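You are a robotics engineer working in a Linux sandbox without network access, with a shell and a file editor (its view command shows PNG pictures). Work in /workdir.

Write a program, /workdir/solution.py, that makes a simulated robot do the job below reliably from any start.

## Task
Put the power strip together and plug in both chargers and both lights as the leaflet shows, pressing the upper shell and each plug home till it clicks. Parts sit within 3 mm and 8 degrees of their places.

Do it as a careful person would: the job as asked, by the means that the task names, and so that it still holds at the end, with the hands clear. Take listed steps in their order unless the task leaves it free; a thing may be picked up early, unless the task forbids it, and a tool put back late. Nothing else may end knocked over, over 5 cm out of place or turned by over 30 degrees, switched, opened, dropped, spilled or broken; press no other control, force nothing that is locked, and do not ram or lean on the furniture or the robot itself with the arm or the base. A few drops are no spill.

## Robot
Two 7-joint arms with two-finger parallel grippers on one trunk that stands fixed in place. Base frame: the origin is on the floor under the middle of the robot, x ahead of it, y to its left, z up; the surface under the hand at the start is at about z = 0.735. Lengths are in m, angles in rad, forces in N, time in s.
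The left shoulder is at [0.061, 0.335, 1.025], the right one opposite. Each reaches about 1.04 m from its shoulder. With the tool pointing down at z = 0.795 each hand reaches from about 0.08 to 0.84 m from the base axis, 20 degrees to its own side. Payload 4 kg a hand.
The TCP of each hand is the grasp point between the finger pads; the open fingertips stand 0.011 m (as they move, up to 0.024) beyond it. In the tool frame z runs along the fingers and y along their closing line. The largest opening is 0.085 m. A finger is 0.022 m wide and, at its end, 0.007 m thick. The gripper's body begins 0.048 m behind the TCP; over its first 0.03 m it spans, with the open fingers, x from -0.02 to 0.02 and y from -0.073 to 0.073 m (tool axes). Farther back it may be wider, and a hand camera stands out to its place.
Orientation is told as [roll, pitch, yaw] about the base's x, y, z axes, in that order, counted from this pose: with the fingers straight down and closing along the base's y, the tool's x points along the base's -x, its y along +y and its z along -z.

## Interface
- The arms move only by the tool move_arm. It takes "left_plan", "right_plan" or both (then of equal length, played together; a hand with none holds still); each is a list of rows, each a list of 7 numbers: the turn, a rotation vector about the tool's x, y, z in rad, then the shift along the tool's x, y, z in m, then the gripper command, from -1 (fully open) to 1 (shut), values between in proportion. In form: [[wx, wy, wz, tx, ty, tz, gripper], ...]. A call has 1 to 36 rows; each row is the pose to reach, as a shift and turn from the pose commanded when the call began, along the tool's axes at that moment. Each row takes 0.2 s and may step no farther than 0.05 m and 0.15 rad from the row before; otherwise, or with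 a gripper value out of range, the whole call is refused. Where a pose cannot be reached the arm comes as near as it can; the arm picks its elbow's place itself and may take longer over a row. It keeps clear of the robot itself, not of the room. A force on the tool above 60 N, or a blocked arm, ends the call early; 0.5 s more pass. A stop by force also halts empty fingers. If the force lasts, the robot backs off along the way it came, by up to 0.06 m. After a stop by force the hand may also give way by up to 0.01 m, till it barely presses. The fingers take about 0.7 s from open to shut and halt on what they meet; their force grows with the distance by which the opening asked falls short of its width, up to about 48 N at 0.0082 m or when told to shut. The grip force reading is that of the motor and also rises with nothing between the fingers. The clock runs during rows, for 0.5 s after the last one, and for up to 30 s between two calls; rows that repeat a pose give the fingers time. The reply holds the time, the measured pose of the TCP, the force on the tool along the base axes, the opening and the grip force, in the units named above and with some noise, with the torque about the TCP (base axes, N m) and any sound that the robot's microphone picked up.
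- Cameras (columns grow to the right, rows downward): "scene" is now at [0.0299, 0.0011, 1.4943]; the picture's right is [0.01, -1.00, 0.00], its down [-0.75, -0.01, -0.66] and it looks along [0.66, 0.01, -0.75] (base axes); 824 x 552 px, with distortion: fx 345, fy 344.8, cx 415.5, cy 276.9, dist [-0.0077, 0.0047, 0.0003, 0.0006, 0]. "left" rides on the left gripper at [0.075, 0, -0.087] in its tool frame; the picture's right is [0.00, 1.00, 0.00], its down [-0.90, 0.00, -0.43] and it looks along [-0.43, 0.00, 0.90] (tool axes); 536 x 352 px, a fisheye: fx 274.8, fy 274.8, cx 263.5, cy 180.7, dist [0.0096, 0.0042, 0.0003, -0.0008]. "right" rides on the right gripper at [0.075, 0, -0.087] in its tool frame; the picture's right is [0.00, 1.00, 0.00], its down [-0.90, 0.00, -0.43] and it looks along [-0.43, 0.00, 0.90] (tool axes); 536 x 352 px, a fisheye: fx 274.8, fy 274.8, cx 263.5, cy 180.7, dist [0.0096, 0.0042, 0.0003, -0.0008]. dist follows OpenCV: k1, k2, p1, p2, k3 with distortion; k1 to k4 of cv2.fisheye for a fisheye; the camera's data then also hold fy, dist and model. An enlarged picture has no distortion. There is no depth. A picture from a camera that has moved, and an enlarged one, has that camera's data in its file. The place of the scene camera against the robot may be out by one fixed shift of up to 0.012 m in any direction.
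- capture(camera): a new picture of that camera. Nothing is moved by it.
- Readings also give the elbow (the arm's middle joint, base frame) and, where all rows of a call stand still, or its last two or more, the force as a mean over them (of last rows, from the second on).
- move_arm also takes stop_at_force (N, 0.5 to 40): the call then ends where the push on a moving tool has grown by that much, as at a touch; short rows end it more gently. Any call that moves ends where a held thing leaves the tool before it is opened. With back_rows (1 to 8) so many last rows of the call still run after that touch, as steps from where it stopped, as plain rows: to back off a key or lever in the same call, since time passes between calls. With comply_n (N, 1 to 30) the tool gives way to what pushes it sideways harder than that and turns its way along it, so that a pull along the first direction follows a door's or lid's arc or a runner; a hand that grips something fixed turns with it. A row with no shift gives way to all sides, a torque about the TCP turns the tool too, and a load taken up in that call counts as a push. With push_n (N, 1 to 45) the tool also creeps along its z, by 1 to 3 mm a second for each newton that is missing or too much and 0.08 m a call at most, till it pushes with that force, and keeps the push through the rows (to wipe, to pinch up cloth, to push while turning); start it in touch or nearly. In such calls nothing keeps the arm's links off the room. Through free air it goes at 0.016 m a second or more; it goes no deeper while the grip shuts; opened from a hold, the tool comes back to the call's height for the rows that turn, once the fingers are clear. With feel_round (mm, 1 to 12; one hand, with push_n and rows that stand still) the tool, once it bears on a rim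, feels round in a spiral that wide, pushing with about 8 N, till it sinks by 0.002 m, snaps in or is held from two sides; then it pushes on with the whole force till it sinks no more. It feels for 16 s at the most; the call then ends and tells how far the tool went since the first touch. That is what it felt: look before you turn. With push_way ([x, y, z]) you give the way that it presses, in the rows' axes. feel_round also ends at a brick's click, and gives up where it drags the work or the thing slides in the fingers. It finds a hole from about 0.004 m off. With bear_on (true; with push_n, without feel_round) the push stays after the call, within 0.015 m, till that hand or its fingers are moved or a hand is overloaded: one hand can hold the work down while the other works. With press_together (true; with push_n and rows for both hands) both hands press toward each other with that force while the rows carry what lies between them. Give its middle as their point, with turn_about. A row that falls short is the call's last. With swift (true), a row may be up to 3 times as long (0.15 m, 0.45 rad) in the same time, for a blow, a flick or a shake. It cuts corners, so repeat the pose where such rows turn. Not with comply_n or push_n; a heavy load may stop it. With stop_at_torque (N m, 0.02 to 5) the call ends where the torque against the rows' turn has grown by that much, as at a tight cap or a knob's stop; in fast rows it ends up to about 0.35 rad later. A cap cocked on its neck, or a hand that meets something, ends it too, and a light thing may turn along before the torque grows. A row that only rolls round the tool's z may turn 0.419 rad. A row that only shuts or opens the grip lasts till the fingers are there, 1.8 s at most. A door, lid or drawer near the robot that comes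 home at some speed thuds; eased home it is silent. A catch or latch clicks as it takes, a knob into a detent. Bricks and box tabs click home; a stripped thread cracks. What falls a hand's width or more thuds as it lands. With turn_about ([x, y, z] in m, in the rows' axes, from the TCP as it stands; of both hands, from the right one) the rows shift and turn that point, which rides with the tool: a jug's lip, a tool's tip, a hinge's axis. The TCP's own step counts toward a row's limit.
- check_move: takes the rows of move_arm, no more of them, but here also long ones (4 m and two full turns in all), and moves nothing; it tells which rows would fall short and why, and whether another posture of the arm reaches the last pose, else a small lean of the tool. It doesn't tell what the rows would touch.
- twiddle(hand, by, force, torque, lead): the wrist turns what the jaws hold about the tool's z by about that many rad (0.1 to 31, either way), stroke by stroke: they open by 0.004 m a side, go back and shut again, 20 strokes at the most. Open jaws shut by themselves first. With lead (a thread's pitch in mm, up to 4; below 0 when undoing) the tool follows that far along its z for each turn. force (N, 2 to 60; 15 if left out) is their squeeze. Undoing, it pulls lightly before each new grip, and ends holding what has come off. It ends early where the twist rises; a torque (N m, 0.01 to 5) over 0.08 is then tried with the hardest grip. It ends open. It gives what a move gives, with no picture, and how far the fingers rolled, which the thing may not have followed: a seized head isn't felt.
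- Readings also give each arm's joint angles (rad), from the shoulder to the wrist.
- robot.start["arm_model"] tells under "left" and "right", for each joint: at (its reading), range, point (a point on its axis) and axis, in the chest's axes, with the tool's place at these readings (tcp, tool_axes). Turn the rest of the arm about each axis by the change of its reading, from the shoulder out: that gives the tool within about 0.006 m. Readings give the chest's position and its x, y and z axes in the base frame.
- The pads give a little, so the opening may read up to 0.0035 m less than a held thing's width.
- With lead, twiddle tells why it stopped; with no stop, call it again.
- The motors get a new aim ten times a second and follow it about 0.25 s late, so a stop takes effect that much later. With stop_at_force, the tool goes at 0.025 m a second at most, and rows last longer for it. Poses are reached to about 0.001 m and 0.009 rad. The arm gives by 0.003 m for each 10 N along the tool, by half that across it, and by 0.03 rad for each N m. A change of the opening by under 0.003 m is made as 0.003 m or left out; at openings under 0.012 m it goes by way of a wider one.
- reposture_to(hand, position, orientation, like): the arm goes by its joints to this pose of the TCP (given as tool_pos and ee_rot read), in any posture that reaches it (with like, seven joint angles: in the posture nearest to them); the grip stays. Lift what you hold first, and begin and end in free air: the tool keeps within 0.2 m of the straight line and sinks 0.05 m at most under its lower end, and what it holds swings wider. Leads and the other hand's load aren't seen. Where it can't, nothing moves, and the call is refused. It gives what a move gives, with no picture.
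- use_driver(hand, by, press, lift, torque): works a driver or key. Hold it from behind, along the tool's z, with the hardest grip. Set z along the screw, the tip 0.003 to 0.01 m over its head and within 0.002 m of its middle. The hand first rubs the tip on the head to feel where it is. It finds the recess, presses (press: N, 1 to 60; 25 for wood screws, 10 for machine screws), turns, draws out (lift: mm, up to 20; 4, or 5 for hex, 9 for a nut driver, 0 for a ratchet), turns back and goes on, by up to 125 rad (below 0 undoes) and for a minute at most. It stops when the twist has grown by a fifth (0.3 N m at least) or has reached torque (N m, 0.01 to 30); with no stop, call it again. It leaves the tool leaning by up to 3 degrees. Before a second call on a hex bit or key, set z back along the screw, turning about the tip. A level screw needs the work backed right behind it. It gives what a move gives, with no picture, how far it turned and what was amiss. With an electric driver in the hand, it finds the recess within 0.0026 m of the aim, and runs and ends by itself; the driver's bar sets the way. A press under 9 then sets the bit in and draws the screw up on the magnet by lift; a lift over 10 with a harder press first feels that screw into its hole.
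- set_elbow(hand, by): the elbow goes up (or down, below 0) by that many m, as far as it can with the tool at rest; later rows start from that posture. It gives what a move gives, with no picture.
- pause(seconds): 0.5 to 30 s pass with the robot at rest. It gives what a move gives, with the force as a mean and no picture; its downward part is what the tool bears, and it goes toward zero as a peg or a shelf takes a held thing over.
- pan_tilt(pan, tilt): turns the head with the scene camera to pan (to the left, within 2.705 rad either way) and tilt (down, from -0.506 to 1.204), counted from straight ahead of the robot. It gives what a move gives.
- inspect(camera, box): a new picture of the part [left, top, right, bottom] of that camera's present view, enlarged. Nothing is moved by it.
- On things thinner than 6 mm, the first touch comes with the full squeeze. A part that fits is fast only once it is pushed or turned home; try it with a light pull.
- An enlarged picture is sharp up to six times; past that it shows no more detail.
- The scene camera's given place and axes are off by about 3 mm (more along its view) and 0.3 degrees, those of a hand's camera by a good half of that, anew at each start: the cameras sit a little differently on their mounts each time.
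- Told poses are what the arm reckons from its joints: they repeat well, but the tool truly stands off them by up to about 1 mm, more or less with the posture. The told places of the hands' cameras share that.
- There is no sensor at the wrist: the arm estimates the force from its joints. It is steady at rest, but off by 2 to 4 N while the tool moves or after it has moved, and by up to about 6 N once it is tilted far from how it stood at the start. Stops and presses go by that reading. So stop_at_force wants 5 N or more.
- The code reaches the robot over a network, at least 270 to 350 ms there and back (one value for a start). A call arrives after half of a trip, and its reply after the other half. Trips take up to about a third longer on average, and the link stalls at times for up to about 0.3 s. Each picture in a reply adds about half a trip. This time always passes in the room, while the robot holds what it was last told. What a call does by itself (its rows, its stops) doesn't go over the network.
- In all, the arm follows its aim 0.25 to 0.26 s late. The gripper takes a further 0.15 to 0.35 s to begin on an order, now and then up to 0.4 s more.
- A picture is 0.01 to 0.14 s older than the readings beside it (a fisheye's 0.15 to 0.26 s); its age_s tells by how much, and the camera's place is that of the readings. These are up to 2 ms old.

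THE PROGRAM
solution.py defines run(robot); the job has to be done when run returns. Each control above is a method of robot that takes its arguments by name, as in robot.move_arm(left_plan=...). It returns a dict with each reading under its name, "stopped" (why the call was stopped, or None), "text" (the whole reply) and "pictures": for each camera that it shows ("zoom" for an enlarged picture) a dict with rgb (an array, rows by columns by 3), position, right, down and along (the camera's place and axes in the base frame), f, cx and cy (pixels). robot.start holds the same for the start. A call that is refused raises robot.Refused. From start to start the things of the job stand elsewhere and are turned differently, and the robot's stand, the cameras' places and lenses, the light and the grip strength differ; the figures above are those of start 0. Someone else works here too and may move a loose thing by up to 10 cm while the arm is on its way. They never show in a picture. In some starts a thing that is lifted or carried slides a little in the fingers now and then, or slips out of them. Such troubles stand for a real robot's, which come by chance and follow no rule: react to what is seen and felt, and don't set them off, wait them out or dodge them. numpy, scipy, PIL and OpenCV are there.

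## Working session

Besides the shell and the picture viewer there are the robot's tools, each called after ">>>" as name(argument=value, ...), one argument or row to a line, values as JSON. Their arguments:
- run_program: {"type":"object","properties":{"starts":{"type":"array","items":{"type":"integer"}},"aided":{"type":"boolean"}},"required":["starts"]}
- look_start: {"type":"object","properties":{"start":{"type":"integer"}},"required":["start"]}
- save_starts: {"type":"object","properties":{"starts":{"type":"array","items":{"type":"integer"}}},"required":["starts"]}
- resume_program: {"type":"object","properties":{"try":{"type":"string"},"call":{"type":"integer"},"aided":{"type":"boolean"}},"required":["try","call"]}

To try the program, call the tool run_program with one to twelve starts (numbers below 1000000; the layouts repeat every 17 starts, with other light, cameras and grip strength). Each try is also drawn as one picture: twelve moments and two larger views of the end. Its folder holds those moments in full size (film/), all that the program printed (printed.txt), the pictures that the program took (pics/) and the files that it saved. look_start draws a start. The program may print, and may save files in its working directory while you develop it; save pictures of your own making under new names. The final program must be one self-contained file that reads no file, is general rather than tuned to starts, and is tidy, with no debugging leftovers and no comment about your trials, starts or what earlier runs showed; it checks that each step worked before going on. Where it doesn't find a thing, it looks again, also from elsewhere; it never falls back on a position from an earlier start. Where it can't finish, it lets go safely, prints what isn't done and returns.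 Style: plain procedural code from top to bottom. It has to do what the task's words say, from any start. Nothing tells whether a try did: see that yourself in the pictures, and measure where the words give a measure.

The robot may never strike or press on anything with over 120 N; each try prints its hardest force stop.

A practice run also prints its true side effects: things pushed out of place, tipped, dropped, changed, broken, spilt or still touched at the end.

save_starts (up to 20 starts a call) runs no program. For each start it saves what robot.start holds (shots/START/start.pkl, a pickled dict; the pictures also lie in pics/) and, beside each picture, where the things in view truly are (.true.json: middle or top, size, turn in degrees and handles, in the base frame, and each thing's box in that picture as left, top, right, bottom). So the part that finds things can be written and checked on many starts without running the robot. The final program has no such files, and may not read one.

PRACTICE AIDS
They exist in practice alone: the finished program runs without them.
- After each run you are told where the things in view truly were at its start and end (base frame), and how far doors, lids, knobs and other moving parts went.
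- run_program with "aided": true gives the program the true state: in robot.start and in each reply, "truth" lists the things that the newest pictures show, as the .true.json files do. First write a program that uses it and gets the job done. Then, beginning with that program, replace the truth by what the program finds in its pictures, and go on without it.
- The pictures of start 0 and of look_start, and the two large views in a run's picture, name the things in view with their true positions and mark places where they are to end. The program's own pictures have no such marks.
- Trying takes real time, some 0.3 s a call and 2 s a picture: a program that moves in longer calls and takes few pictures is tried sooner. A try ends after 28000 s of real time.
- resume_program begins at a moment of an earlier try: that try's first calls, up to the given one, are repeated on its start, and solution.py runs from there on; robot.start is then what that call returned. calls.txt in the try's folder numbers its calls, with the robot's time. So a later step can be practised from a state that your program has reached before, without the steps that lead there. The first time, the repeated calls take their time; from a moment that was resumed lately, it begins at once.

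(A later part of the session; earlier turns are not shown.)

```bash
cd /workdir && cat src/f_plan.py src/g_travel.py
```

```text
# ---------------------------------------------------------------------------
# Room for the hand: height maps of what stands on the table, one cell to the millimetre.
# ---------------------------------------------------------------------------

MAP_CORNER = np.array([200.0, -850.0])
MAP_SIZE = np.array([950, 1700])
# Grades of clearance, each as a distance aside and a distance above.
CLEARANCES = ((1, 0.7), (2, 1.5), (4, 2.5), (8, 3.5))


def height_map(world, *without):
    heights = np.full(MAP_SIZE, TABLE_HEIGHT, np.float32)
    for body, pose in [(BOARD, world["strip"])] + scenery(world, *without):
        back = inv(pose)
        ray = np.where(np.abs(back[:3, 2]) < 1e-9, 1e-9, back[:3, 2])
        for solid in body["solids"]:
            corners = apply(pose, solid["middle"] + SIGNS * solid["half"])[:, :2] - MAP_CORNER
            low, high = np.clip([corners.min(0), corners.max(0) + 1], 0, MAP_SIZE).astype(int)
            cells = np.mgrid[low[0]:high[0], low[1]:high[1], 0:1][..., 0].transpose(1, 2, 0) + (*MAP_CORNER, 0)
            starts = apply(back, cells) - solid["middle"]
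            a, b = (-solid["half"] - starts) / ray, (solid["half"] - starts) / ray
            enter, leave = np.minimum(a, b).max(-1), np.maximum(a, b).min(-1)
            window = heights[low[0]:high[0], low[1]:high[1]]
            window[:] = np.where(enter < leave, np.maximum(window, leave), window)
    return heights


def widened(heights, aside, above=0.0):
    return cv2.dilate(heights, cv2.getStructuringElement(cv2.MORPH_ELLIPSE, (2 * aside + 1,) * 2)) + above


def graded_maps(world, *without):
    heights = height_map(world, *without)
    return [widened(heights, *grade) for grade in CLEARANCES]


def headroom(heights, points):
    """The least height of points (along the last but one axis) over a map."""
    cells = np.clip(np.rint(points[..., :2] - MAP_CORNER).astype(int), 0, MAP_SIZE - 1)
    return (points[..., 2] - heights[cells[..., 0], cells[..., 1]]).min(-1)


@functools.lru_cache(None)
def hand_points(opening, spread):
    fingers = surface_points(finger_solids(opening, spread), (2.8, 2.8, 5, 5, 7, 7, 9, 9))
    return np.vstack([fingers, HAND_BODY_POINTS])


def underside(points):
    """The lowest of the points over each patch of floor, leaving out those too high to meet anything."""
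    points = points[np.argsort(points[:, 2])]
    points = points[(points[:, 2] < points[0, 2] + 85) | (np.abs(points[:, :2]).max(1) > 60)]
    return points[np.unique(np.rint(points[:, :2] / 2.5) @ (1, 1000), return_index=True)[1]]


def clearance_grades(maps, turn, positions, opening, spread):
    """For a turn of the tool and each of its positions, how many grades of clearance the hand keeps."""
    points, grades = underside(hand_points(opening, spread) @ turn.T), np.zeros(len(positions), int)
    for grade, heights in enumerate(maps):
        alive = np.nonzero(grades == grade)[0]
        grades[alive] += headroom(heights, positions[alive, None] + points) > 0
    return grades


# ---------------------------------------------------------------------------
# Choosing how to grip a part so that the same grip can also put it where it is to go.
# ---------------------------------------------------------------------------

LOOK_RISE = 45.0
MOST_LEAN = np.radians(62)
UPPER_ARM, FOREARM = 420.8, 314.4
MEETING_POINT = (500, 0, 880)
PICK_SPREADS = (7.0, 3.5)
GRADE_WORTH = np.array([-np.inf, -3.5, -1.5, -0.4, 0.0])


def strain(world, hand, turn, positions):
    """What it costs the arm to hold the tool at these positions or a little over them; infinite if it can't."""
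    wrists = positions - WRIST_LENGTH * turn[:, 2] - world[hand]["shoulder"]
    span = np.maximum(np.linalg.norm(wrists, axis=1), np.linalg.norm(wrists + LOOK_RISE * EZ, axis=1))
    along = unit(wrists)
    at_wrist = np.arccos(np.clip((span ** 2 + FOREARM ** 2 - UPPER_ARM ** 2) / (2 * span * FOREARM), -1, 1))
    forearms = np.cos(at_wrist)[:, None] * along - np.sin(at_wrist)[:, None] * unit(EZ - along[:, 2:] * along)
    bend = np.arccos(np.clip(forearms @ turn[:, 2], -1, 1))
    wound = wrist_turn(world, hand, axes_frame(positions.mean(0), *turn.T))[0]
    lean = np.arccos(np.clip(-turn[2, 2], -1, 1))
    cost = (np.maximum(span - 700, 0) / 20) ** 2 + (lean / 0.8) ** 2 + 4 * np.maximum(0.45 - bend, 0)
    cost += 0.1 * abs(wound - 1.5) + 3 * max(0.4 - wound, wound - 5.0, 0)
    return np.where((span < ARM_REACH) & (bend < 1.95) & (0.05 < wound < 5.5), cost, np.inf)


@functools.lru_cache(None)
def holds_of(kind, number, angle):
    """Where the tool can stand on a pair of faces with its fingers at an angle, and how well each place holds."""
    body, face = KINDS[kind]["body"], KINDS[kind]["faces"][number]
    across, first, second = np.eye(3)[(face["axis"] + np.arange(3)) % 3]
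    along = np.cos(angle) * first + np.sin(angle) * second
    aside, width = np.cross(across, along), (face["high"] - face["low"]) @ across
    sizes, middle = (face["high"] - face["low"]) * (1 - across), (face["high"] + face["low"]) / 2
    steps = [((np.arange(n) + 0.5) / n - 0.5) * size for n, size in zip(np.maximum(sizes // 1.2, 1), sizes)]
    patch = middle + np.array(list(itertools.product(*steps)))
    steps = [np.linspace(-0.6, 0.6, 13) * max(size, 14) * (size > 0) if size < 100 else np.linspace(-48, 48, 9)
             for size in sizes]
    tips = middle + np.unique(list(itertools.product(*steps)), axis=0)
    depth = (tips @ along)[:, None] - patch @ along
    touch = (np.abs((tips @ aside)[:, None] - patch @ aside) < 11) & (depth > 0) & (depth < 37)
    area = touch.mean(1) * np.prod(sizes + across)
    off = touch @ patch / np.maximum(touch.sum(1), 1)[:, None] - body["middle"]
    worth = face["worth"] + 1.5 * np.log(np.clip(area, 1, 400) / 100) - np.linalg.norm(off * (1, 1, 0.3), axis=1) / 15
    positions = apply(face["axes"], tips - fingertip(width) * along)
    turn = face["axes"][:3, :3] @ np.array([aside, across, along]).T
    local = (surface_points(body["solids"], [3.5] * 9)[None] - positions[:, None]) @ turn
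    in_line = np.abs(local[..., 0]) < 12.5
    under_pad = in_line & (np.abs(local[..., 1]) > width / 2 + 0.5) & (local[..., 2] < fingertip(width) + 1.5)
    in_palm = (np.abs(local[..., 0]) < 22) & (local[..., 2] < -32)
    free = (area > face["least_area"]) & ~(under_pad | in_palm).any(1)
    return turn, positions[free], worth[free], width


def release_spread(width):
    """How far each finger opens to let go; the jaws can't stand at under 12 mm."""
    return max(3.0, (13 - width) / 2)


def can_point(turn):
    """Whether the tool's lean, and the tilt of its closing line, are within bounds."""
    return turn[2, 2] < -np.cos(MOST_LEAN) and abs(turn[2, 1]) < 0.72


def picks_for(world, kind, pose, maps):
    """All the grips with which a hand can take a part at a pose, each with the worth of its holds."""
    picks = []
    for number, angle in itertools.product(range(len(KINDS[kind]["faces"])), np.radians(np.arange(0, 360, 5))):
        grip, holds, worth, width = holds_of(kind, number, angle)
        if not len(holds) or not can_point(pose[:3, :3] @ grip):
            continue
        starts, spreads = apply(pose, holds), np.maximum(PICK_SPREADS, release_spread(width))
        for grip in (grip, grip * (-1, -1, 1)):
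            turn = pose[:3, :3] @ grip
            costs = {hand: strain(world, hand, turn, starts) for hand in HANDS}
            if np.isinf(list(costs.values())).all():
                continue
            room = np.array([GRADE_WORTH[clearance_grades(maps, turn, starts, width, spread)] - 1.2 * index
                             for index, spread in enumerate(spreads)])
            for hand in HANDS:
                total = worth + room.max(0) - costs[hand]
                good = np.isfinite(total)
                if good.any():
                    picks.append(dict(hand=hand, grip=grip, width=width, holds=holds[good], worth=total[good], pose=pose,
                                      openings=width + 2 * spreads[room.argmax(0)[good]]))
    return picks


def plans_for(world, picks, targets, maps, seated, drop=0.0):
    """Ways to put a part at one of the targets with one of the grips that can take it, the best first."""
    plans = []
    for pick, target in itertools.product(picks, targets):
        hand, width, turn = pick["hand"], pick["width"], target[:3, :3] @ pick["grip"]
        if not can_point(turn):
            continue
        ends = apply(raised(target, drop), pick["holds"])
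        total = pick["worth"] - strain(world, hand, turn, ends)
        if np.isfinite(total).any():
            total = total + 0.6 * GRADE_WORTH[clearance_grades(maps, turn, ends, width, release_spread(width))]
        best = total.argmax()
        if np.isfinite(total[best]):
            grasp = axes_frame(pick["holds"][best], *pick["grip"].T)
            winding = [wrist_turn(world, hand, place @ grasp)[0] for place in (pick["pose"], target)]
            plans.append(dict(hand=hand, grasp=grasp, width=width, opening=pick["openings"][best], target=target,
                              seated=seated, worth=total[best] - 0.2 * np.ptp(winding)))
    return sorted(plans, key=lambda plan: -plan["worth"])


def goals_of(world, thing):
    goal = world["strip"] @ frame(thing["goal"])
    return [goal, goal @ frame(turn=(0, 0, np.pi))] if KINDS[thing["kind"]]["reversible"] else [goal]


def free_spots(world, thing, maps):
    """Places on the board with the most room around them, near the robot and the part rather than far."""
    level = world["strip"][2, 3]
    room = cv2.distanceTransform((np.abs(maps[0] - level - CLEARANCES[0][1]) < 0.5).astype(np.uint8), cv2.DIST_L2, 5)
    open_air = cv2.distanceTransform((maps[0] < level + 6).astype(np.uint8), cv2.DIST_L2, 5)
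    cells = np.argwhere(room[::10, ::10] > 34) * 10
    spots = np.c_[cells + MAP_CORNER, np.full(len(cells), level)]
    worth = np.minimum(open_air[tuple(cells.T)], 75) - 0.15 * spots[:, 0] - 0.05 * np.linalg.norm(
        spots - centre_of(thing), axis=1)
    chosen = []
    for spot in spots[np.argsort(-worth)]:
        if all(np.linalg.norm(spot - other) > 70 for other in chosen):
            chosen.append(spot)
    return chosen[:4]


def seating_plans(world, thing, picks, maps):
    return plans_for(world, picks, goals_of(world, thing), maps, True, KINDS[thing["kind"]].get("drop", 0.0))


def staging_plans(world, thing, picks, maps):
    """Ways to move a part to a free spot from which it can be put in its place, the best first."""
    body, spots = body_of(thing), free_spots(world, thing, maps)
    sides = [rest for rest in RESTS + [frame(turn=(0, -QUARTER, 0)), frame(turn=(-QUARTER, 0, 0))]
             if steady(body, rest)]
    sides.sort(key=lambda rest: -rest[2, :3] @ thing["pose"][2, :3])
    for rest, spot in itertools.product(sides[:5], spots):
        plans, rise = [], np.ptp(apply(rest, body["skin"])[:, 2]) / 2
        for yaw in np.arange(8) * np.pi / 4:
            stage = frame(spot + rise * EZ, (0, 0, yaw)) @ rest @ frame(-body["middle"])
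            if headroom(maps[-1], apply(stage, surface_points(body["solids"], [5] * 9))) < -CLEARANCES[-1][1] - 1:
                continue
            there = plans_for(world, picks, [stage], maps, False)[:3]
            onward = there and seating_plans(world, thing, picks_for(world, thing["kind"], stage, maps), maps)
            if onward:
                plans += [dict(plan, worth=plan["worth"] + onward[0]["worth"]) for plan in there]
        if plans:
            return sorted(plans, key=lambda plan: -plan["worth"])
    return []


def passing_plans(world, thing, picks, maps):
    """Ways to lift a long part off its side and pass it to the other hand, which can put it in; the best first."""
    plans = []
    for hand, yaw, swap in itertools.product(HANDS, (-0.5, 0, 0.5), (0, np.pi)):
        place = frame(MEETING_POINT, yaw * EZ) @ frame(turn=SIDE[hand] * np.pi / 4 * EX) @ frame(turn=swap * EZ)
        gives = plans_for(world, [pick for pick in picks if pick["hand"] == hand], [place], maps, False)[:6]
        takes = gives and seating_plans(
            world, thing, [pick for pick in picks_for(world, thing["kind"], place, maps) if pick["hand"] != hand], maps)
        for give, take in itertools.product(gives, takes[:10]):
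            giver, taker = (apply(plan["grasp"], hand_points(round(plan["opening"]), 0.0)) for plan in (give, take))
            gap = KDTree(giver).query(taker)[0].min()
            if gap > 12:
                plans.append(dict(give, onward=take, worth=give["worth"] + take["worth"] + min(gap, 35) / 8))
    return sorted(plans, key=lambda plan: -plan["worth"])


def steady(body, rest):
    """Whether a shape can stand in an attitude: low enough, and on a base that isn't narrow."""
    points = apply(rest, body["skin"])
    base = points[points[:, 2] < points[:, 2].min() + 1.5]
    return np.ptp(base[:, :2], axis=0).min() > 0.3 * np.ptp(points[:, 2])


# ---------------------------------------------------------------------------
# Getting about.
# ---------------------------------------------------------------------------

LOOSE_HEIGHT = 45.0
TOUCH = 8.0
PARKING_YAW = 1.2
PARKING_JOINTS = [-0.45, 0.1, 0.0, 1.8, 0.0, 1.2, 2.2]


def parking_pose(hand):
    return tool_pose((380, 480 * SIDE[hand], 1000), PARKING_YAW * SIDE[hand])


def unwind(world, hand):
    """Parks an arm, from free air, in the posture that all other moves start from."""
    arm, pose = world[hand], parking_pose(hand)
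    try:
        note_readings(world, world["robot"].reposture_to(
            hand=hand, position=list(pose[:3, 3] / 1000), orientation=[0, 0, PARKING_YAW * SIDE[hand]],
            like=PARKING_JOINTS))
        arm["aim"] = arm["pose"]
    except world["robot"].Refused:
        move(world, hand, pose)


def route(world, hand, start, goal, opening, load=None, grasp=None):
    """The two corners of a way up, across and down that keeps the hand and its load clear."""
    points = hand_points(round(opening), 0.0)
    if load:
        points = np.vstack([points, apply(inv(grasp), surface_points(body_of(load)["solids"], [8] * 9))])
    heights = np.maximum(widened(height_map(world, load), 12, 10), world["strip"][2, 3] + LOOSE_HEIGHT)
    level = max(pose[2, 3] - headroom(heights, apply(pose, points))
                for pose in [start] + poses_between(world, hand, start, goal, 20))
    return [raised(pose, max(0.0, level - pose[2, 3])) for pose in (start, goal)]


def go(world, hand, goal, **options):
    """A move through free air; nothing should stop it."""
    stopped = move(world, hand, goal, **options)
    if stopped:
        raise Trouble(f"the {hand} hand was stopped: {stopped}")


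def go_over(world, hand, pose):
    """Brings the tool straight over a pose, at the height where it is."""
    go(world, hand, raised(pose, world[hand]["aim"][2, 3] - pose[2, 3]), step=15.0, settle=1)


def lower(world, hand, goal, step=5.0):
    """Goes slowly to a pose, or till the hand touches something. Returns how far it stayed above it."""
    move(world, hand, goal, step=step, touching=True, stop_at_force=TOUCH)
    return world[hand]["pose"][2, 3] - goal[2, 3]


def travel(world, hand, goal, opening=None):
    """Takes the tool over everything to a pose, or to the lowest safe place above it."""
    arm = world[hand]
    if off_by(goal, parking_pose(hand))[0] > 1:
        park(world, OTHER[hand])
    widest = arm["width"] if arm["load"] else max(arm["width"], opening or 0)
    up, over = route(world, hand, arm["aim"], goal, widest, arm["load"], arm.get("grasp"))
    if up[2, 3] > arm["aim"][2, 3] + 2:
        go(world, hand, up, step=15.0 if arm["load"] else 30.0)
    go(world, hand, over, step=32.0 if arm["load"] else 46.0, opening=opening, settle=2)
    if off_by(arm["pose"], over)[0] > 8:
        raise Trouble(f"the {hand} hand fell short")


def park(world, hand):
    if off_by(world[hand]["pose"], parking_pose(hand))[0] > 20:
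        travel(world, hand, parking_pose(hand))


def in_reach(world, hand, poses):
    """Whether the robot says that the tool can go through the poses."""
    path = [world[hand]["aim"]]
    for pose in poses:
        path += poses_between(world, hand, path[-1], pose, 200)
    rows = np.array(rows_for(path[0], path[1:], world[hand]["opening"]))
    for before, row in zip(rows, rows[1:]):
        if np.linalg.norm(row[:3] - before[:3]) > np.pi:
            row[:3] -= 2 * np.pi * unit(row[:3])
    try:
        return "fall short" not in world["robot"].check_move(**{hand + "_plan": rows.tolist()})["text"]
    except world["robot"].Refused:
        return False
```

```bash
cd /workdir && cat src/h_look.py
```

```text
# ---------------------------------------------------------------------------
# Looking: with the head camera over the whole table, with the hand cameras from close by.
# ---------------------------------------------------------------------------

LEAST_MERIT = 0.35
LEAST_WEIGHT = 5.0
SEARCH_ORDER = {"upper shell": 1, "contact bar": 2, "socket insert": 3}
CLOSED_STRIP = shape(
    [block(270, 54, (SHELL_FLOOR, STRIP_TOP - 0.1), "grey")] + JIG["solids"][:10],
    [(rectangle(x, 0, STRIP_TOP - 0.1, length, width), "grey") for x, length, width in WINDOWS]
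    + [(circle(x, y, STRIP_TOP - 0.2, 2.7), "grey") for x in SOCKETS for y in (-9.5, 9.5)]
    + [(rectangle(108, 0, STRIP_TOP - 0.2, 5, 12.8), "teal")], even=False)


def tint(world, camera, views):
    cast = np.mean([colour_cast(view) for view in views], 0)
    world[camera]["cast"] = world[camera]["cast"] * cast
    for view in views:
        view["image"] /= np.float32(cast)


def scene_views(world):
    """Two overlapping enlarged pictures of the board and the table around it, with the arms out of the way."""
    for hand in HANDS:
        park(world, hand)
    return [enlarge(world, "scene", apply(world["strip"], [(x, y, 0) for x in span for y in (-120, 300)]))
            for span in ((-430, 100), (-40, 520))]


def calibrate(world, hand):
    """Finds the error of a hand camera's mount, and the strip's exact place, from three sides of the jig."""
    views, side = [], SIDE[hand]
    for yaw, x in ((0.25, -100), (QUARTER, -130), (np.pi, -80)):
        travel(world, hand, tool_pose(apply(world["strip"], (side * x, 0, 92)), side * yaw), FULL_OPENING)
        views.append(enlarge(world, hand, apply(world["strip"], [(side * x, y, 3) for x in (-150, -60) for y in (-45, 45)])))
    tint(world, hand, views)
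    error, world["strip"], score = correct_camera(world, views, (2, 2, 2, 0.3, 0.3, 0.3, 8, 8, 1), (12, 5, 2, 2, 1, 1, 0.7, 0.7))
    if score < 0.2:
        raise Trouble(f"the {hand} hand's camera doesn't find the jig")
    world[hand]["mount_error"] = world[hand]["mount_error"] @ error


def get_bearings(world):
    """Finds the board, the leaflet and the parts, and the errors of the three cameras."""
    for hand in HANDS:
        unwind(world, hand)
    whole = enlarge(world, "scene", [(x, y, TABLE_HEIGHT) for x in (450, 950) for y in (-600, 600)])
    tint(world, "scene", [whole])
    world["strip"] = seen = find_board(whole)[0]
    world["leaflet"] = seen @ LEAFLET_PLACE
    views = scene_views(world)
    for hand in HANDS:
        calibrate(world, hand)
    for view in views:
        view["pose"] = world["strip"] @ inv(seen) @ view["pose"]
    correct_camera(world, views, (3, 3, 5, 0.3, 0.3, 0.3, 1e-3, 1e-3, 1e-3), (5, 2, 1))
    world["scene"]["mount_error"] = inv(views[0]["told"]) @ views[0]["pose"]
    whole["pose"] = whole["told"] @ world["scene"]["mount_error"]
    place = world["strip"] @ LEAFLET_PLACE
    found, score, _ = fit_pose(LEAFLET, place, [whole], (15, 10, 1, 2, 0.5, 3), reaches=(30, 10, 4, 2))
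    world["leaflet"] = found if score > 0.15 else place
    survey(world, views)
    for kind, axis in (("contact bar", -EY), ("socket insert", EX)):
        things = [thing for thing in world["things"] if thing["kind"] == kind and thing["pose"] is not None]
        finds = [{key: thing[key] for key in ("pose", "last", "flat")} for thing in things]
        for thing, find in zip(things, sorted(finds, key=lambda find: (inv(world["strip"]) @ find["pose"])[:3, 3] @ axis)):
            thing.update(find)
    world["ready"] = True


def clips_up(pose, view):
    """A contact bar's pose, turned over if it stands on its head or shows its copper clips along the other edge."""
    def worth(pose):
        pixels = project(view, apply(inv(view["pose"]) @ pose, CLIPS))
        return chroma(cv2.remap(view["image"], np.float32([pixels]), None, cv2.INTER_LINEAR))[..., 0].mean() + pose[2, 2] ** 5

    return max(pose, pose @ frame((0, 0, 14), np.pi * EX), key=worth)


def note_pose(world, thing, pose, views):
    """Takes a fitted pose as a thing's own: laid flat where the pictures allow it, and not turned end for end."""
    body, others = body_of(thing), scenery(world, thing)
    middle = apply(pose, body["middle"])
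    up = pose[:3, np.abs(pose[2, :3]).argmax()]
    thing["flat"] = thing["measured"] = False
    if abs(up[2]) > np.cos(0.25):
        flat = moved(pose, turn=np.cross(up, EZ) / up[2] * abs(up[2]) ** 0.667, about=middle)
        gap = min(apply(flat, body["skin"])[:, 2].min(), flat[2, 3]) - support_height(world, middle)
        ray = middle - views[0]["pose"][:3, 3]
        in_holder = thing["kind"] == "stick lamp" and flat[2, 2] > 0.9
        lying = -12 < gap < 7 and not in_holder and not over_strip(world, middle)
        flat = moved(flat, -gap * lying * ray / min(ray[2], -30))
        flat, score, _ = fit_pose(body, flat, views, (2, 2, 0.3 if lying else 3, 0.1, 0.1, 5), others, (2.5, 1, 0.8))
        if score > 0.85 * fit_pose(body, pose, views, (1, 1, 1, 2, 2, 2), others, (0.8,))[1]:
            pose, thing["flat"] = flat, not over_strip(world, middle)
    if thing["kind"] == "contact bar":
        pose = clips_up(pose, views[0])
    before = thing.get("last", world["strip"])
    if body["even"] and pose[:3, 0] @ before[:3, 0] + pose[:3, 1] @ before[:3, 1] < 0:
        pose = pose @ frame(turn=(0, 0, np.pi))
    thing["pose"] = thing["last"] = pose


def in_sight(world, thing):
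    """Whether a thing isn't covered by parts that went in after it."""
    if not thing["done"] or "clicks" in KINDS[thing["kind"]]:
        return True
    return not is_done(world, "socket insert" if thing["kind"] == "contact bar" else "upper shell")


def survey(world, views):
    """Checks things against pictures of the whole board, and looks for those that aren't where they were.

    A part that was put in counts as undone only if it is plainly seen elsewhere.
    """
    doubtful = []
    for thing in world["things"]:
        if thing["pose"] is None or in_sight(world, thing) and max(
                judge(thing, thing["pose"], view, scenery(world, thing), (1, 1, 1, 2, 2, 2), (2, 1))[1]
                for view in views) < 0.45:
            doubtful.append(thing)
    for thing in doubtful:
        thing["pose"] = thing["pose"] if thing["done"] else None
    for thing in sorted(doubtful, key=lambda thing: (thing["done"], SEARCH_ORDER.get(thing["kind"], 0))):
        finds = [(*search_view(world, thing, view, apply(world["strip"], (0, 90, 15)), 560), view) for view in views]
        pose, merit, weight, view = max(finds, key=lambda find: find[2])
        if thing["done"] and merit > 0.6 and weight > 4 * LEAST_WEIGHT:
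            thing["done"] = alike(body_of(thing), pose, thing["pose"], 10, np.inf if body_of(thing)["even"] else 0.3)
        if not thing["done"] and merit > LEAST_MERIT and weight > LEAST_WEIGHT:
            note_pose(world, thing, pose, [view])


def share_shown(thing, pose, view):
    """How much of a thing at a pose lies in a hand's picture, and how much of it the hand leaves in sight."""
    points = apply(pose, surface_points(body_of(thing)["solids"], [8] * 9))
    inside = in_picture(view, project(view, apply(inv(view["pose"]), points)))
    return inside.mean(), (inside & ~hidden_by(*view["hand"][0], view["pose"][:3, 3], points)).mean()


def refit(world, thing, view, radius):
    """Measures a thing in a close picture, where it was or near there. Returns whether it is seen."""
    body, others = body_of(thing), scenery(world, thing)
    pose, merit, weight = judge_both_ways(thing, thing["pose"], view, others, (3, 3, 3, 8, 8, 8), (6, 2.5, 1, 0.8))
    if merit < 0.6 or not thing["flat"] or not alike(body, pose, thing["pose"], 5, 0.2):
        rival = search_view(world, thing, view, centre_of(thing), radius)
        if rival[2] > 1.15 * max(weight, 0):
            pose, merit, weight = rival
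    seen = merit > LEAST_MERIT and weight > LEAST_WEIGHT and (
        alike(body, pose, thing["pose"], 15, 0.5)
        or alike(body, pose, thing["pose"], radius, np.inf) and share_shown(thing, pose, view)[0] > 0.95)
    if seen:
        note_pose(world, thing, pose, [view])
        thing.update(measured=True, missed=[])
    return seen


def neighbours(world, thing, gap):
    """The other loose things within a gap of a thing, the nearest first."""
    others = [other for other in world["things"] if other is not thing and other["pose"] is not None and not other["done"]]
    gaps = [distance_to(body_of(other), other["pose"], apply(thing["pose"], body_of(thing)["skin"])).min() for other in others]
    return [others[index] for index in np.argsort(gaps) if gaps[index] < gap]


def look_closely(world, hand, thing):
    """Measures a thing, and the loose things beside it, with a hand's camera."""
    beside = neighbours(world, thing, 22)
    points = [apply(each["pose"], body_of(each)["skin"]) for each in [thing] + beside]
    unsure = thing["fallen"] and not thing["measured"]
    view = enlarge(world, hand, np.vstack(points), 45 if unsure else 10 if beside else 22)
    if not refit(world, thing, view, 60 if unsure else 40):
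        thing["missed"].append(centre_of(thing))
        thing.update(pose=None, fallen=thing["fallen"] or len(thing["missed"]) > 1)
        raise Trouble(f"the {thing['kind']} isn't where it was")
    for other in beside:
        if share_shown(other, other["pose"], view)[1] > 0.7:
            refit(world, other, view, 15)


def look_from_above(world, point, distance):
    """Brings the camera of the hand that can do it most easily over a point. Returns that hand."""
    options = []
    for hand, yaw, lean in itertools.product(HANDS, np.arange(0.3, 3.4, 0.5), (0, 0.35, 0.7)):
        outward = unit((point - world[hand]["shoulder"]) * (1, 1, 0))
        pose = tool_pose((0, 0, 0), SIDE[hand] * yaw, lean * np.cross(outward, EZ))
        camera = pose @ world[hand]["mount"]
        pose[:3, 3] = point - apply(camera, (0, 0, distance))
        cost = strain(world, hand, pose[:3, :3], pose[None, :3, 3])[0] + 2 * camera[2, 2]
        options.append((cost + off_by(pose, world[hand]["pose"])[0] / 1000, hand, pose))
    cost, hand, pose = min(options, key=lambda option: option[0])
    if np.isinf(cost):
        raise Trouble("neither hand reaches a place to look from")
    travel(world, hand, pose, FULL_OPENING)
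    return hand


def make_sure_of(world, thing):
    """Looks at a thing from above, unless it has been measured or plainly lies flat."""
    if not thing["measured"] and (thing["fallen"] or not thing["flat"] or times_missed(thing, thing["pose"])):
        distance = max(190, 1.1 * np.ptp(body_of(thing)["skin"][:, 0]))
        look_closely(world, look_from_above(world, centre_of(thing), distance), thing)


def find_again(world, thing):
    """Looks for a thing with the head camera and then, place by place, with the hand cameras."""
    survey(world, scene_views(world))
    places = [apply(world["strip"], (x, y, 15)) for x in (-300, -100, 100, 300) for y in (-20, 170)]
    last = thing.get("last", world["strip"])[:3, 3]
    for place in sorted(places, key=lambda place: np.linalg.norm(place - last)):
        if thing["pose"] is not None:
            return
        hand = look_from_above(world, place, 280)
        view = enlarge(world, hand, place + 140 * SIGNS * (1, 1, 0))
        pose, merit, weight = search_view(world, thing, view, place, 200)
        if merit > LEAST_MERIT and weight > LEAST_WEIGHT:
            note_pose(world, thing, pose, [view])
    if thing["pose"] is None:
        raise Trouble(f"the {thing['kind']} is nowhere to be seen")


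def arm_error(world, hand):
    """The move from the strip's place to where a hand sees it; it makes up for errors of the arm and its camera."""
    strip, closed = world["strip"], is_done(world, "upper shell")
    view = enlarge(world, hand, apply(strip, [(x, y, 0) for x in (-220, 220) for y in (-60, 170)]))
    others = [(body, pose) for body, pose in scenery(world)[2:]
              if not closed or apply(inv(strip), pose[:3, 3])[2] > STRIP_TOP - 3]
    pose, score, support = fit_pose(CLOSED_STRIP if closed else JIG, strip, [view], (1.5, 1.5, 0.5, 0.6, 0.6, 0.6),
                                    others, (2.5, 1, 0.7, 0.7), about=view["pose"][:3, 3])
    return pose @ inv(strip) if score > 0.15 and support > 8 else np.eye(4)


def look_at_load(world, hand):
    """Measures how the held thing sits in the fingers; it may have slid or turned between the pads."""
    arm, thing = world[hand], world[hand]["load"]
    held, body = arm["pose"] @ inv(arm["grasp"]), body_of(thing)
    view = enlarge(world, hand, apply(held, body["skin"]), 18)
    across = unit(arm["pose"][:3, 1] * (1, 1, 0))
    axes = axes_frame(arm["pose"][:3, 3], np.cross(across, EZ), across, EZ)
    slides = KINDS[thing["kind"]].get("slides", (6, 0.5, 6, 1, 20, 1))
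    pose, score, support = fit_pose(body, held, [view], np.minimum(slides, (2, 1, 1.5, 1, 3, 1)), (), (4, 1.5, 0.8, 0.6), axes)
    slid = fit_pose(body, held, [view], slides, (), (12, 5, 2, 1, 0.6), axes)
    if slid[2] > 1.15 * support + 2:
        pose, score, support = slid
    if score < 0.2:
        raise Trouble(f"the {thing['kind']} isn't seen in the fingers")
    thing["pose"], arm["grasp"] = pose, inv(pose) @ arm["pose"]


def seated(world, hand, thing, goal):
    """Whether a hand's picture shows a thing at its goal, the right way up."""
    body = body_of(thing)
    view = enlarge(world, hand, apply(goal, body["skin"]), 15)
    pose, merit, _ = judge_both_ways(thing, goal, view, scenery(world, thing), (2, 2, 3, 5, 5, 5), (4, 1.5, 0.8))
    return merit > 0.45 and alike(body, pose, goal, 2.5, 0.07)
```

```bash
cd /workdir && cat src/i_steps.py dev/debug.py dev/inject.py dev/x_bardrop.py dev/lg.sh
```

```text
# ---------------------------------------------------------------------------
# Taking a part and putting it in.
# ---------------------------------------------------------------------------

SQUEEZE = 9.0
SEAT_SLACK = 3.5
GIVE = 0.4
PUSH_STEP = 13.0
GENTLE_PUSH = 12.0
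HARDEST_PUSH = 52.0
NUDGES = ((0, 0), (0, 0), (1.2, 0), (-1.2, 0), (0, 1.2), (0, -1.2))


def first_feasible(world, thing, plans):
    """The first of the plans that hasn't failed twice and that the robot says it can reach."""
    for plan in [plan for plan in plans if untried(thing, plan)][:10]:
        start, end = thing["pose"] @ plan["grasp"], plan["target"] @ plan["grasp"]
        park(world, OTHER[plan["hand"]])
        if in_reach(world, plan["hand"], [raised(start, LOOK_RISE), start, raised(end, 60), end]):
            return plan
    return None


def choose_plan(world, thing, aside):
    """A plan to put a thing in, to pass it on or to move it to a better place first; with aside, only to move it."""
    kind, maps = KINDS[thing["kind"]], graded_maps(world, thing)
    picks = picks_for(world, thing["kind"], thing["pose"], maps)
    plan = None if aside else first_feasible(world, thing, seating_plans(world, thing, picks, maps))
    if plan is None and not aside and np.ptp(kind["body"]["skin"][:, 0]) > 100:
        plan = first_feasible(world, thing, passing_plans(world, thing, picks, maps))
    if plan is None or (plan["worth"] < -3.5 and thing["stagings"] < 2 and kind["reversible"]):
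        return first_feasible(world, thing, staging_plans(world, thing, picks, maps)) or plan
    return plan


def untried(thing, plan):
    misses = [off_by(thing["pose"] @ plan["grasp"], earlier) for earlier in thing["grips"]]
    return sum(gap < 5 and twist < 0.25 for gap, twist in misses) < 2


def approach(world, thing, aside=False):
    """Brings a hand over a thing, with a plan that still suits what the hand's camera shows there."""
    for _ in range(5):
        plan, planned = choose_plan(world, thing, aside), thing["pose"]
        if plan is None:
            return None
        travel(world, plan["hand"], raised(planned @ plan["grasp"], LOOK_RISE), plan["opening"])
        look_closely(world, plan["hand"], thing)
        grip = thing["pose"] @ plan["grasp"]
        clear = clearance_grades(graded_maps(world, thing), grip[:3, :3], grip[None, :3, 3], plan["width"],
                                 (plan["opening"] - plan["width"]) / 2)[0]
        if clear and alike(body_of(thing), planned, thing["pose"], 8, 0.15):
            return plan
    raise Trouble(f"the {thing['kind']} keeps showing in a different place")


def close_on(world, thing, plan):
    """Shuts the fingers on a thing that lies between them, and notes how they hold it."""
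    hand, arm = plan["hand"], world[plan["hand"]]
    follow(world, hand, [arm["aim"]], max(0.0, plan["width"] - SQUEEZE), touching=True)
    if not -min(3.6, plan["width"] / 2) < arm["width"] - plan["width"] < 2:
        follow(world, hand, [arm["aim"]], plan["opening"], touching=True)
        thing.update(measured=False, fallen=True)
        raise Trouble(f"the fingers didn't close squarely on the {thing['kind']}")
    grasp = inv(thing["pose"]) @ arm["pose"]
    grasp[:3, 3] += grasp[:3, 1] * ((plan["grasp"] - grasp)[:3, 3] @ grasp[:3, 1])
    arm.update(load=thing, grasp=grasp, held_width=arm["width"], origin=thing["pose"])
    thing.update(clicks=world["clicks"], measured=False)


def grip(world, thing, plan):
    """Takes hold of a thing from above. For one that lies low, the fingertips first feel for what it lies on."""
    hand, pose = plan["hand"], thing["pose"] @ plan["grasp"]
    thing["grips"].append(pose)
    go(world, hand, raised(pose, 0.7 * LOOK_RISE), step=15.0)
    short = lower(world, hand, pose)
    if short > 2.5:
        thing.update(measured=False, flat=False)
        raise Trouble(f"the fingers met something on the way to the {thing['kind']}")
    if "onward" in plan:
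        lower(world, hand, raised(pose, -4), step=1.0)
        move(world, hand, raised(pose, (world[hand]["pose"] - pose)[2, 3]), touching=True)
    close_on(world, thing, plan)
    for other in neighbours(world, thing, 5):
        other["measured"] = False


def pass_on(world, plan):
    """Gives the held thing to the other hand."""
    hand, onward = plan["hand"], plan["onward"]
    arm, thing, taker = world[hand], world[hand]["load"], onward["hand"]
    travel(world, hand, plan["target"] @ arm["grasp"])
    held, back = arm["pose"] @ inv(arm["grasp"]), frame((0, 0, -LOOK_RISE))
    go(world, taker, held @ onward["grasp"] @ back, opening=onward["opening"], settle=2)
    view = enlarge(world, taker, apply(held, body_of(thing)["skin"]), 18)
    thing["pose"], score, _ = fit_pose(body_of(thing), held, [view], (3, 3, 0.5, 2, 0.5, 10),
                                       [(hand_cover(arm["width"]), arm["pose"])], (12, 5, 2, 1, 0.6), held)
    if score < 0.2:
        raise Trouble(f"the {thing['kind']} isn't seen in the fingers")
    go(world, taker, thing["pose"] @ onward["grasp"] @ back, step=15.0)
    go(world, taker, thing["pose"] @ onward["grasp"], step=5.0, stop_at_force=TOUCH)
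    close_on(world, thing, onward)
    world[taker]["origin"], arm["load"] = raised(onward["target"], 10), None
    follow(world, hand, [arm["aim"]], plan["opening"], touching=True)
    go(world, hand, arm["aim"] @ back, step=12.0)


def let_go(world, hand):
    arm = world[hand]
    arm["load"]["pose"] = arm["load"]["last"] = arm["pose"] @ inv(arm["grasp"])
    arm["load"] = None
    follow(world, hand, [arm["aim"]], arm["width"] + 1 + 2 * release_spread(arm["width"]), touching=True)
    go(world, hand, raised(arm["aim"], LOOK_RISE + max(0.0, arm["pose"][2, 3] - arm["aim"][2, 3])), step=12.0, settle=1)


def clicked(world, thing):
    """Whether a click has been heard since the thing was last gripped."""
    return world["clicks"] > thing.get("clicks", np.inf)


def press_home(world, hand, home, entered, resting_force):
    """Pushes straight down, harder and harder, till a click is heard.

    The push stays gentle as long as the tool stands more than the height "entered" above its home.
    """
    arm, clicks, start = world[hand], world["clicks"], world[hand]["aim"]
    for _ in range(12):
        force, gap = arm["force"] - resting_force, arm["pose"][2, 3] - home[2, 3]
        wanting = (HARDEST_PUSH if gap < entered else GENTLE_PUSH) - force[2]
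        if world["clicks"] > clicks or wanting < 3 or gap < -4:
            break
        step = GIVE * (force * (0.6, 0.6, 0) - min(PUSH_STEP, wanting) * EZ)
        if move(world, hand, moved(arm["aim"], step), step=1.5, settle=1, touching=True):
            break
    move(world, hand, raised(start, arm["pose"][2, 3] - start[2, 3]), step=4.0, touching=True)


def press_on_top(world, thing, goal):
    """Presses a thing that stands in its seat home with the tips of the shut fingers."""
    kind = KINDS[thing["kind"]]
    point = apply(goal, (kind.get("press_at", 0), 0, kind["body"]["skin"][:, 2].max() + fingertip(0)))
    homes = {hand: tool_pose(point, turn_of(world["strip"])[2] + np.pi * (hand == "left")) for hand in HANDS}
    hand = min(HANDS, key=lambda hand: strain(world, hand, homes[hand][:3, :3], point[None])[0])
    travel(world, hand, raised(homes[hand], 30), 0.0)
    thing["clicks"], resting_force = world["clicks"], world[hand]["force"]
    lower(world, hand, raised(homes[hand], -3), step=3.5)
    if not clicked(world, thing):
        press_home(world, hand, homes[hand], kind["clicks"] + 1, resting_force)
    go(world, hand, raised(homes[hand], LOOK_RISE), step=12.0)
    thing["measured"] = False
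    if not clicked(world, thing):
        raise Trouble(f"the {thing['kind']} doesn't click")


def set_down(world, hand, target):
    """Lowers the held thing straight down till it rests, at about the target's height, and lets go."""
    arm = world[hand]
    lower(world, hand, raised(arm["aim"], (target @ arm["grasp"] - arm["aim"])[2, 3] - 10), step=3.0)
    let_go(world, hand)


def stage(world, hand, target):
    """Moves the held thing to a free place."""
    arm, thing = world[hand], world[hand]["load"]
    travel(world, hand, raised(target @ arm["grasp"], 20))
    look_at_load(world, hand)
    go_over(world, hand, target @ arm["grasp"])
    set_down(world, hand, target)
    thing.update(flat=True, fallen=False, stagings=thing["stagings"] + 1)


def set_in(world, hand, goal):
    """Puts the held thing into its seat and presses it home if it is to click."""
    arm, thing = world[hand], world[hand]["load"]
    kind = KINDS[thing["kind"]]
    drop, aside = kind.get("drop", 0.0), kind.get("aside", 0.0) * world["strip"][:3, 1]
    entered = kind.get("clicks", drop + SEAT_SLACK)
    for nudge in NUDGES:
        travel(world, hand, moved(goal @ arm["grasp"], aside + (kind["depth"] + 20) * EZ))
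        look_at_load(world, hand)
        seen_goal = arm_error(world, hand) @ goal
        home = seen_goal @ frame((*nudge, 0)) @ arm["grasp"]
        go_over(world, hand, home)
        resting_force = arm["force"]
        if lower(world, hand, raised(home, kind["depth"] + 4)) < 2:
            lower(world, hand, raised(home, drop or -3), step=2.0)
            if "clicks" in kind and not clicked(world, thing):
                press_home(world, hand, home, entered, resting_force)
        if arm["pose"][2, 3] - home[2, 3] < entered:
            let_go(world, hand)
            if clicked(world, thing) if "clicks" in kind else seated(world, hand, thing, seen_goal):
                return
            thing.update(flat=False, fallen=True)
            raise Trouble(f"the {thing['kind']} isn't home")
    raise Trouble(f"the {thing['kind']} doesn't go into its seat")


def clear_away(world, thing):
    """Moves a neighbour that keeps the fingers from a thing."""
    for other in neighbours(world, thing, 30):
        make_sure_of(world, other)
        plan = approach(world, other, aside=True)
        if plan:
            grip(world, other, plan)
            return stage(world, plan["hand"], plan["target"])
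    thing.update(pose=None, fallen=True, grips=[])
    raise Trouble(f"there is no way to grip the {thing['kind']}")


def seat_under(world, thing):
    """The goal at which a thing already stands, if there is one; it may be yet to press home."""
    for goal in goals_of(world, thing):
        shift = (thing["pose"] - goal)[:3, 3]
        if (np.hypot(*shift[:2]) < 2.5 and -4 < shift[2] < KINDS[thing["kind"]].get("clicks", SEAT_SLACK)
                and off_by(thing["pose"], goal)[1] < 0.1):
            return goal
    return None


def advance(world, thing):
    """Takes the next step with a thing: frees it, moves it nearer or puts it in. Returns its goal once it is in."""
    if thing["pose"] is None:
        find_again(world, thing)
    make_sure_of(world, thing)
    goal = seat_under(world, thing)
    if goal is not None:
        if "clicks" in KINDS[thing["kind"]] and not clicked(world, thing):
            press_on_top(world, thing, goal)
        return goal
    plan = approach(world, thing)
    if plan is None:
        clear_away(world, thing)
        return None
    grip(world, thing, plan)
    if "onward" in plan:
        pass_on(world, plan)
        plan = plan["onward"]
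    if not plan["seated"]:
        stage(world, plan["hand"], plan["target"])
        return None
    set_in(world, plan["hand"], plan["target"])
    return plan["target"]


def clear_hands(world):
    """Puts back what is still held, or puts it down where the hand is, and parks both arms."""
    for hand in HANDS:
        arm = world[hand]
        if arm["load"] and arm["width"] < arm["held_width"] - min(4, arm["held_width"] / 2):
            lose_load(arm)
        if arm["load"]:
            with contextlib.suppress(Trouble):
                travel(world, hand, raised(arm["origin"] @ arm["grasp"], 20))
        if arm["load"]:
            arm["load"]["flat"] = False
            set_down(world, hand, arm["origin"])
    for hand in HANDS:
        try:
            park(world, hand)
        except Trouble:
            unwind(world, hand)


# ---------------------------------------------------------------------------
# The job.
# ---------------------------------------------------------------------------

MOST_TRIES = 12
CHECKED_AFTER = ("charging module", "socket insert", "stick lamp")


def left_to_do(world):
    return [thing for thing in world["things"] if not thing["done"]]


def run(robot):
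    world = new_world(robot)
    assemble(world)


def assemble(world):
    robot = world["robot"]
    troubled = False
    while left_to_do(world) and left_to_do(world)[0]["tries"] < MOST_TRIES:
        thing = left_to_do(world)[0]
        thing["tries"] += 1
        try:
            if troubled:
                clear_hands(world)
            troubled = False
            if not world["ready"]:
                get_bearings(world)
            goal = advance(world, thing)
            if goal is not None:
                thing.update(pose=goal, last=goal, done=True, fallen=False)
                if thing["kind"] in CHECKED_AFTER and all(rest["kind"] != thing["kind"] for rest in left_to_do(world)):
                    survey(world, scene_views(world))
        except (Trouble, robot.Refused) as trouble:
            print("Trouble:", trouble)
            troubled = True
    try:
        clear_hands(world)
    except (Trouble, robot.Refused) as trouble:
        print("The hands aren't clear:", trouble)
    undone = ", ".join(thing["kind"] for thing in left_to_do(world))
    print(f"Not done: {undone}." if undone else "The power strip is together and all four plugs have clicked home.")

# ---- development only ----
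import pickle as _pickle, time as _time, traceback as _tb
np.set_printoptions(precision=2, suppress=True, linewidth=200)
_LOG = []
_W = []
_print = print
def dbg(*a):
    with open("log.txt", "a") as f: _print(*a, file=f)
_follow, _enlarge = follow, enlarge
def follow(world, hand, poses, opening=None, touching=False, **options):
    rb = world["robot"]
    r = _follow(world, hand, poses, opening, touching, **options)
    a = world[hand]; L = rb.last
    extra = " | ".join(l for l in L["text"].splitlines() if not re.match("clock|left|right|chest|head|truth|stopped", l))[:200]
    dbg("  #%d t%.0f %s" % (rb.n, L["clock"], hand[0]), a["pose"][:3, 3].round(1), "e", (a["pose"][:3, 3] - poses[-1][:3, 3]).round(1), (1000 * turn_of(a["pose"] @ inv(poses[-1]))).round().astype(int), "F", a["force"].round().astype(int), "w%.1f %.0fN" % (a["width"], L[hand + "_gripper_force"]), *options.values(), "STOP " + r[11:90].replace("the force on the tool changed by as much as was asked", "touch") if r else "", extra)
    return r
def _state(world):
    return _pickle.loads(_pickle.dumps({k: v for k, v in world.items() if k != "robot"}))
def _flush(): _pickle.dump(_LOG, open("log.pkl", "wb"))
def enlarge(world, camera, points, margin=0.0):
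    v = _enlarge(world, camera, points, margin)
    L = world["robot"].last_any
    _LOG.append(dict(n=world["robot"].n, camera=camera, told=v["told"], tool=world[camera]["pose"].copy(), width=world[camera].get("width"), err=world[camera]["mount_error"], truth=L.get("truth"), cast=world[camera]["cast"], state=_state(world), fits=[], tag=_tb.extract_stack()[-2].name))
    _flush()
    dbg("  #%d pic %d %s f %.0f" % (world["robot"].n, len(_LOG) - 1, camera, v["f"]), _LOG[-1]["tag"])
    return v
class _Spy:
    def __init__(self, robot):
        self.r = robot; self.start = robot.start; self.Refused = robot.Refused; self.n = 0; self.last = self.last_any = robot.start
    def __getattr__(self, name):
        def call(**k):
            try: r = getattr(self.r, name)(**k)
            except self.Refused as e:
                dbg("  REFUSED", name, e); raise
            finally: self.n += 1
            self.last_any = r
            if "clock" in r: self.last = r
            if name == "check_move" and "fall short" in r["text"]: dbg("  check:", r["text"][:160])
            if name == "reposture_to": dbg("  repost", k["hand"], r[k["hand"] + "_joint angles"], r["stopped"])
            return r
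        return call
_new_world = new_world
def new_world(robot):
    w = _new_world(_Spy(robot)); _W.append(w); return w
def _name(body):
    return next((k for k, v in KINDS.items() if v["body"] is body), None) or next((k for k, v in globals().items() if v is body), "?")
_fit_pose = fit_pose
def fit_pose(body, pose, views, spread, others=(), reaches=(4, 1.5, 0.8), axes=np.eye(4), **k):
    r = _fit_pose(body, pose, views, spread, others, reaches, axes, **k)
    st = [f.name for f in _tb.extract_stack()]
    if "search_view" not in st and "survey" not in st and _LOG:
        d = axes[:3, :3].T @ (apply(r[0], body["middle"]) - apply(pose, body["middle"]))
        dbg("     fit", st[-2], _name(body), "d", d.round(1), "deg", np.degrees(axes[:3, :3].T @ turn_of(r[0] @ inv(pose))).round(1), "sc %.2f sup %.0f" % r[1:])
        _LOG[-1]["fits"].append((st[-2], _name(body), pose, r[0])); _flush()
    return r
def _wrap(name, before=None, after=None):
    f = globals()[name]
    def g(*a, **k):
        t = _time.process_time()
        if before: before(*a, **k)
        r = f(*a, **k)
        if after: after(r, _time.process_time() - t, *a, **k)
        return r
    globals()[name] = g
_NAMES = {'contact bar': 'brass contact bar', 'green charger': 'green travel charger', 'pink charger': 'pink travel charger', 'night light': 'orange night light', 'stick lamp': 'purple stick lamp'}
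def _vs_truth(thing):
    tr = _LOG[-1]["truth"] if _LOG else None
    if thing["pose"] is None: return "NONE"
    c = centre_of(thing); s = "%s tilt %.0f" % (c.round(1), np.degrees(np.arccos(np.clip(thing["pose"][2, 2], -1, 1))))
    cand = [x for x in tr or [] if x["name"] == _NAMES.get(thing["kind"], thing["kind"])]
    if not cand: return s
    b = min(cand, key=lambda x: np.linalg.norm(1000 * np.array(x["centre"]) - c))
    return s + " /%s err %s" % (b["tilt"], (c - 1000 * np.array(b["centre"])).round(1))
def _show(w, p, pose):
    def one(T):
        n = pose_numbers(w, p['hand'], T); return f"yaw {np.degrees(n[3]):.0f} lean {np.degrees(np.linalg.norm(n[4:])):.0f}{'H' if T[2,0]>0.05 else 'L' if T[2,0]<-0.05 else ''} r{wrist_turn(w,p['hand'],T)[1]:.0f}"
    return f"{p['hand'][0]} {'' if p['seated'] else 'STAGE '}worth {p['worth']:.1f} w{p['width']:.0f}/{p['opening']:.0f} tip {apply(p['grasp'],(0,0,fingertip(p['width']))).round()} pick {one(pose@p['grasp'])} place {one(p['target']@p['grasp'])}"
_wrap("advance", before=lambda w, t: (dbg("== %s (call %d)" % (t["kind"], w["robot"].n)), _pickle.dump(_state(w), open("state%d.pkl" % w["robot"].n, "wb"))))
_wrap("choose_plan", after=lambda r, dt, w, t, *a: dbg("  PLAN", t["kind"], r and _show(w, r, t["pose"]), "%.1fs" % dt))
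_wrap("seated", after=lambda r, dt, *a: dbg("  SEATED", r))
_wrap("refit", after=lambda r, dt, w, t, *a: dbg("  LOOK", t["kind"], r, _vs_truth(t), "flat" if t.get("flat") else "", "%.1fs" % dt))
_wrap("look_at_load", after=lambda r, dt, w, h, *a: dbg("  LOAD", _vs_truth(w[h]["load"]) if w[h]["load"] else None, r))
_old = {}
_wrap("survey", before=lambda w, v: _old.update({id(t): t["pose"] for t in w["things"]}), after=lambda r, dt, w, v: [dbg("  SURVEY", t["kind"], _vs_truth(t), "flat" if t.get("flat") else "") for t in w["things"] if t["pose"] is None or t["pose"] is not _old[id(t)]] + [dbg("  SURVEYED %.1fs" % dt)])
_wrap("search_view", after=lambda r, dt, w, t, *a: t["done"] and dbg("  DOUBT", t["kind"], "%.2f %.0f" % r[1:]))
_wrap("correct_camera", after=lambda r, dt, *a: dbg("  CAMERA", r[0][:3, 3], np.degrees(turn_of(r[0])), "strip", r[1][:3, 3], np.degrees(turn_of(r[1]))[2].round(2), "sc %.2f" % r[2]))
def print(*a):
    _print(*a); dbg("PRINT", *a)

# ---- practice only: drops parts on the way ----
_DROP_KINDS = set(KINDS) - {"contact bar"}
_DROP_SHARE = 0.55
_dice = []
_go = go
def go(world, hand, goal, **options):
    arm = world[hand]; t = arm["load"]
    if not _dice: _dice.append(np.random.default_rng(int(world["robot"].start["pictures"]["scene"]["rgb"].sum())))
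    if t and options.get("step") == 32.0 and t["kind"] in _DROP_KINDS and not t.get("injected"):
        t["injected"] = True
        if _dice[0].random() < _DROP_SHARE:
            poses = poses_between(world, hand, arm["aim"], goal, 32.0) + [goal] * 3
            k = min(33, int(_dice[0].integers(0, len(poses) - 3)))
            rows = rows_for(arm["aim"], poses[:k], arm["opening"]) + rows_for(arm["aim"], poses[k:k + 3], arm["width"] + 10)
            note_readings(world, world["robot"].move_arm(**{hand + "_plan": rows}))
            arm.update(aim=arm["pose"], opening=arm["width"])
            dbg("INJECT", t["kind"], "%d/%d" % (k, len(poses) - 3), arm["pose"][:3, 3].round())
            raise Trouble(f"the {lose_load(arm)['kind']} was dropped for practice")
    return _go(world, hand, goal, **options)
MOST_TRIES = 8
_DROP_KINDS = {"contact bar"}
_DROP_SHARE = 1.0
MOST_TRIES = 6
def left_to_do(world):
    return [thing for thing in world["things"][:2] if not thing["done"]]
#!/bin/bash
# lg.sh <run folder prefix> [from pattern]: compact log
f=$(ls -d /workdir/runs/$1* | head -1)/log.txt
if [ -n "$2" ]; then sed -n "/$2/,\$p" $f; else cat $f; fi | grep -v "fit note_pose" | sed -e 's/  */ /g' -e 's/\[ /[/g' -e 's/\. / /g' -e 's/\.\]/]/g' -e 's/ \]/]/g'
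```

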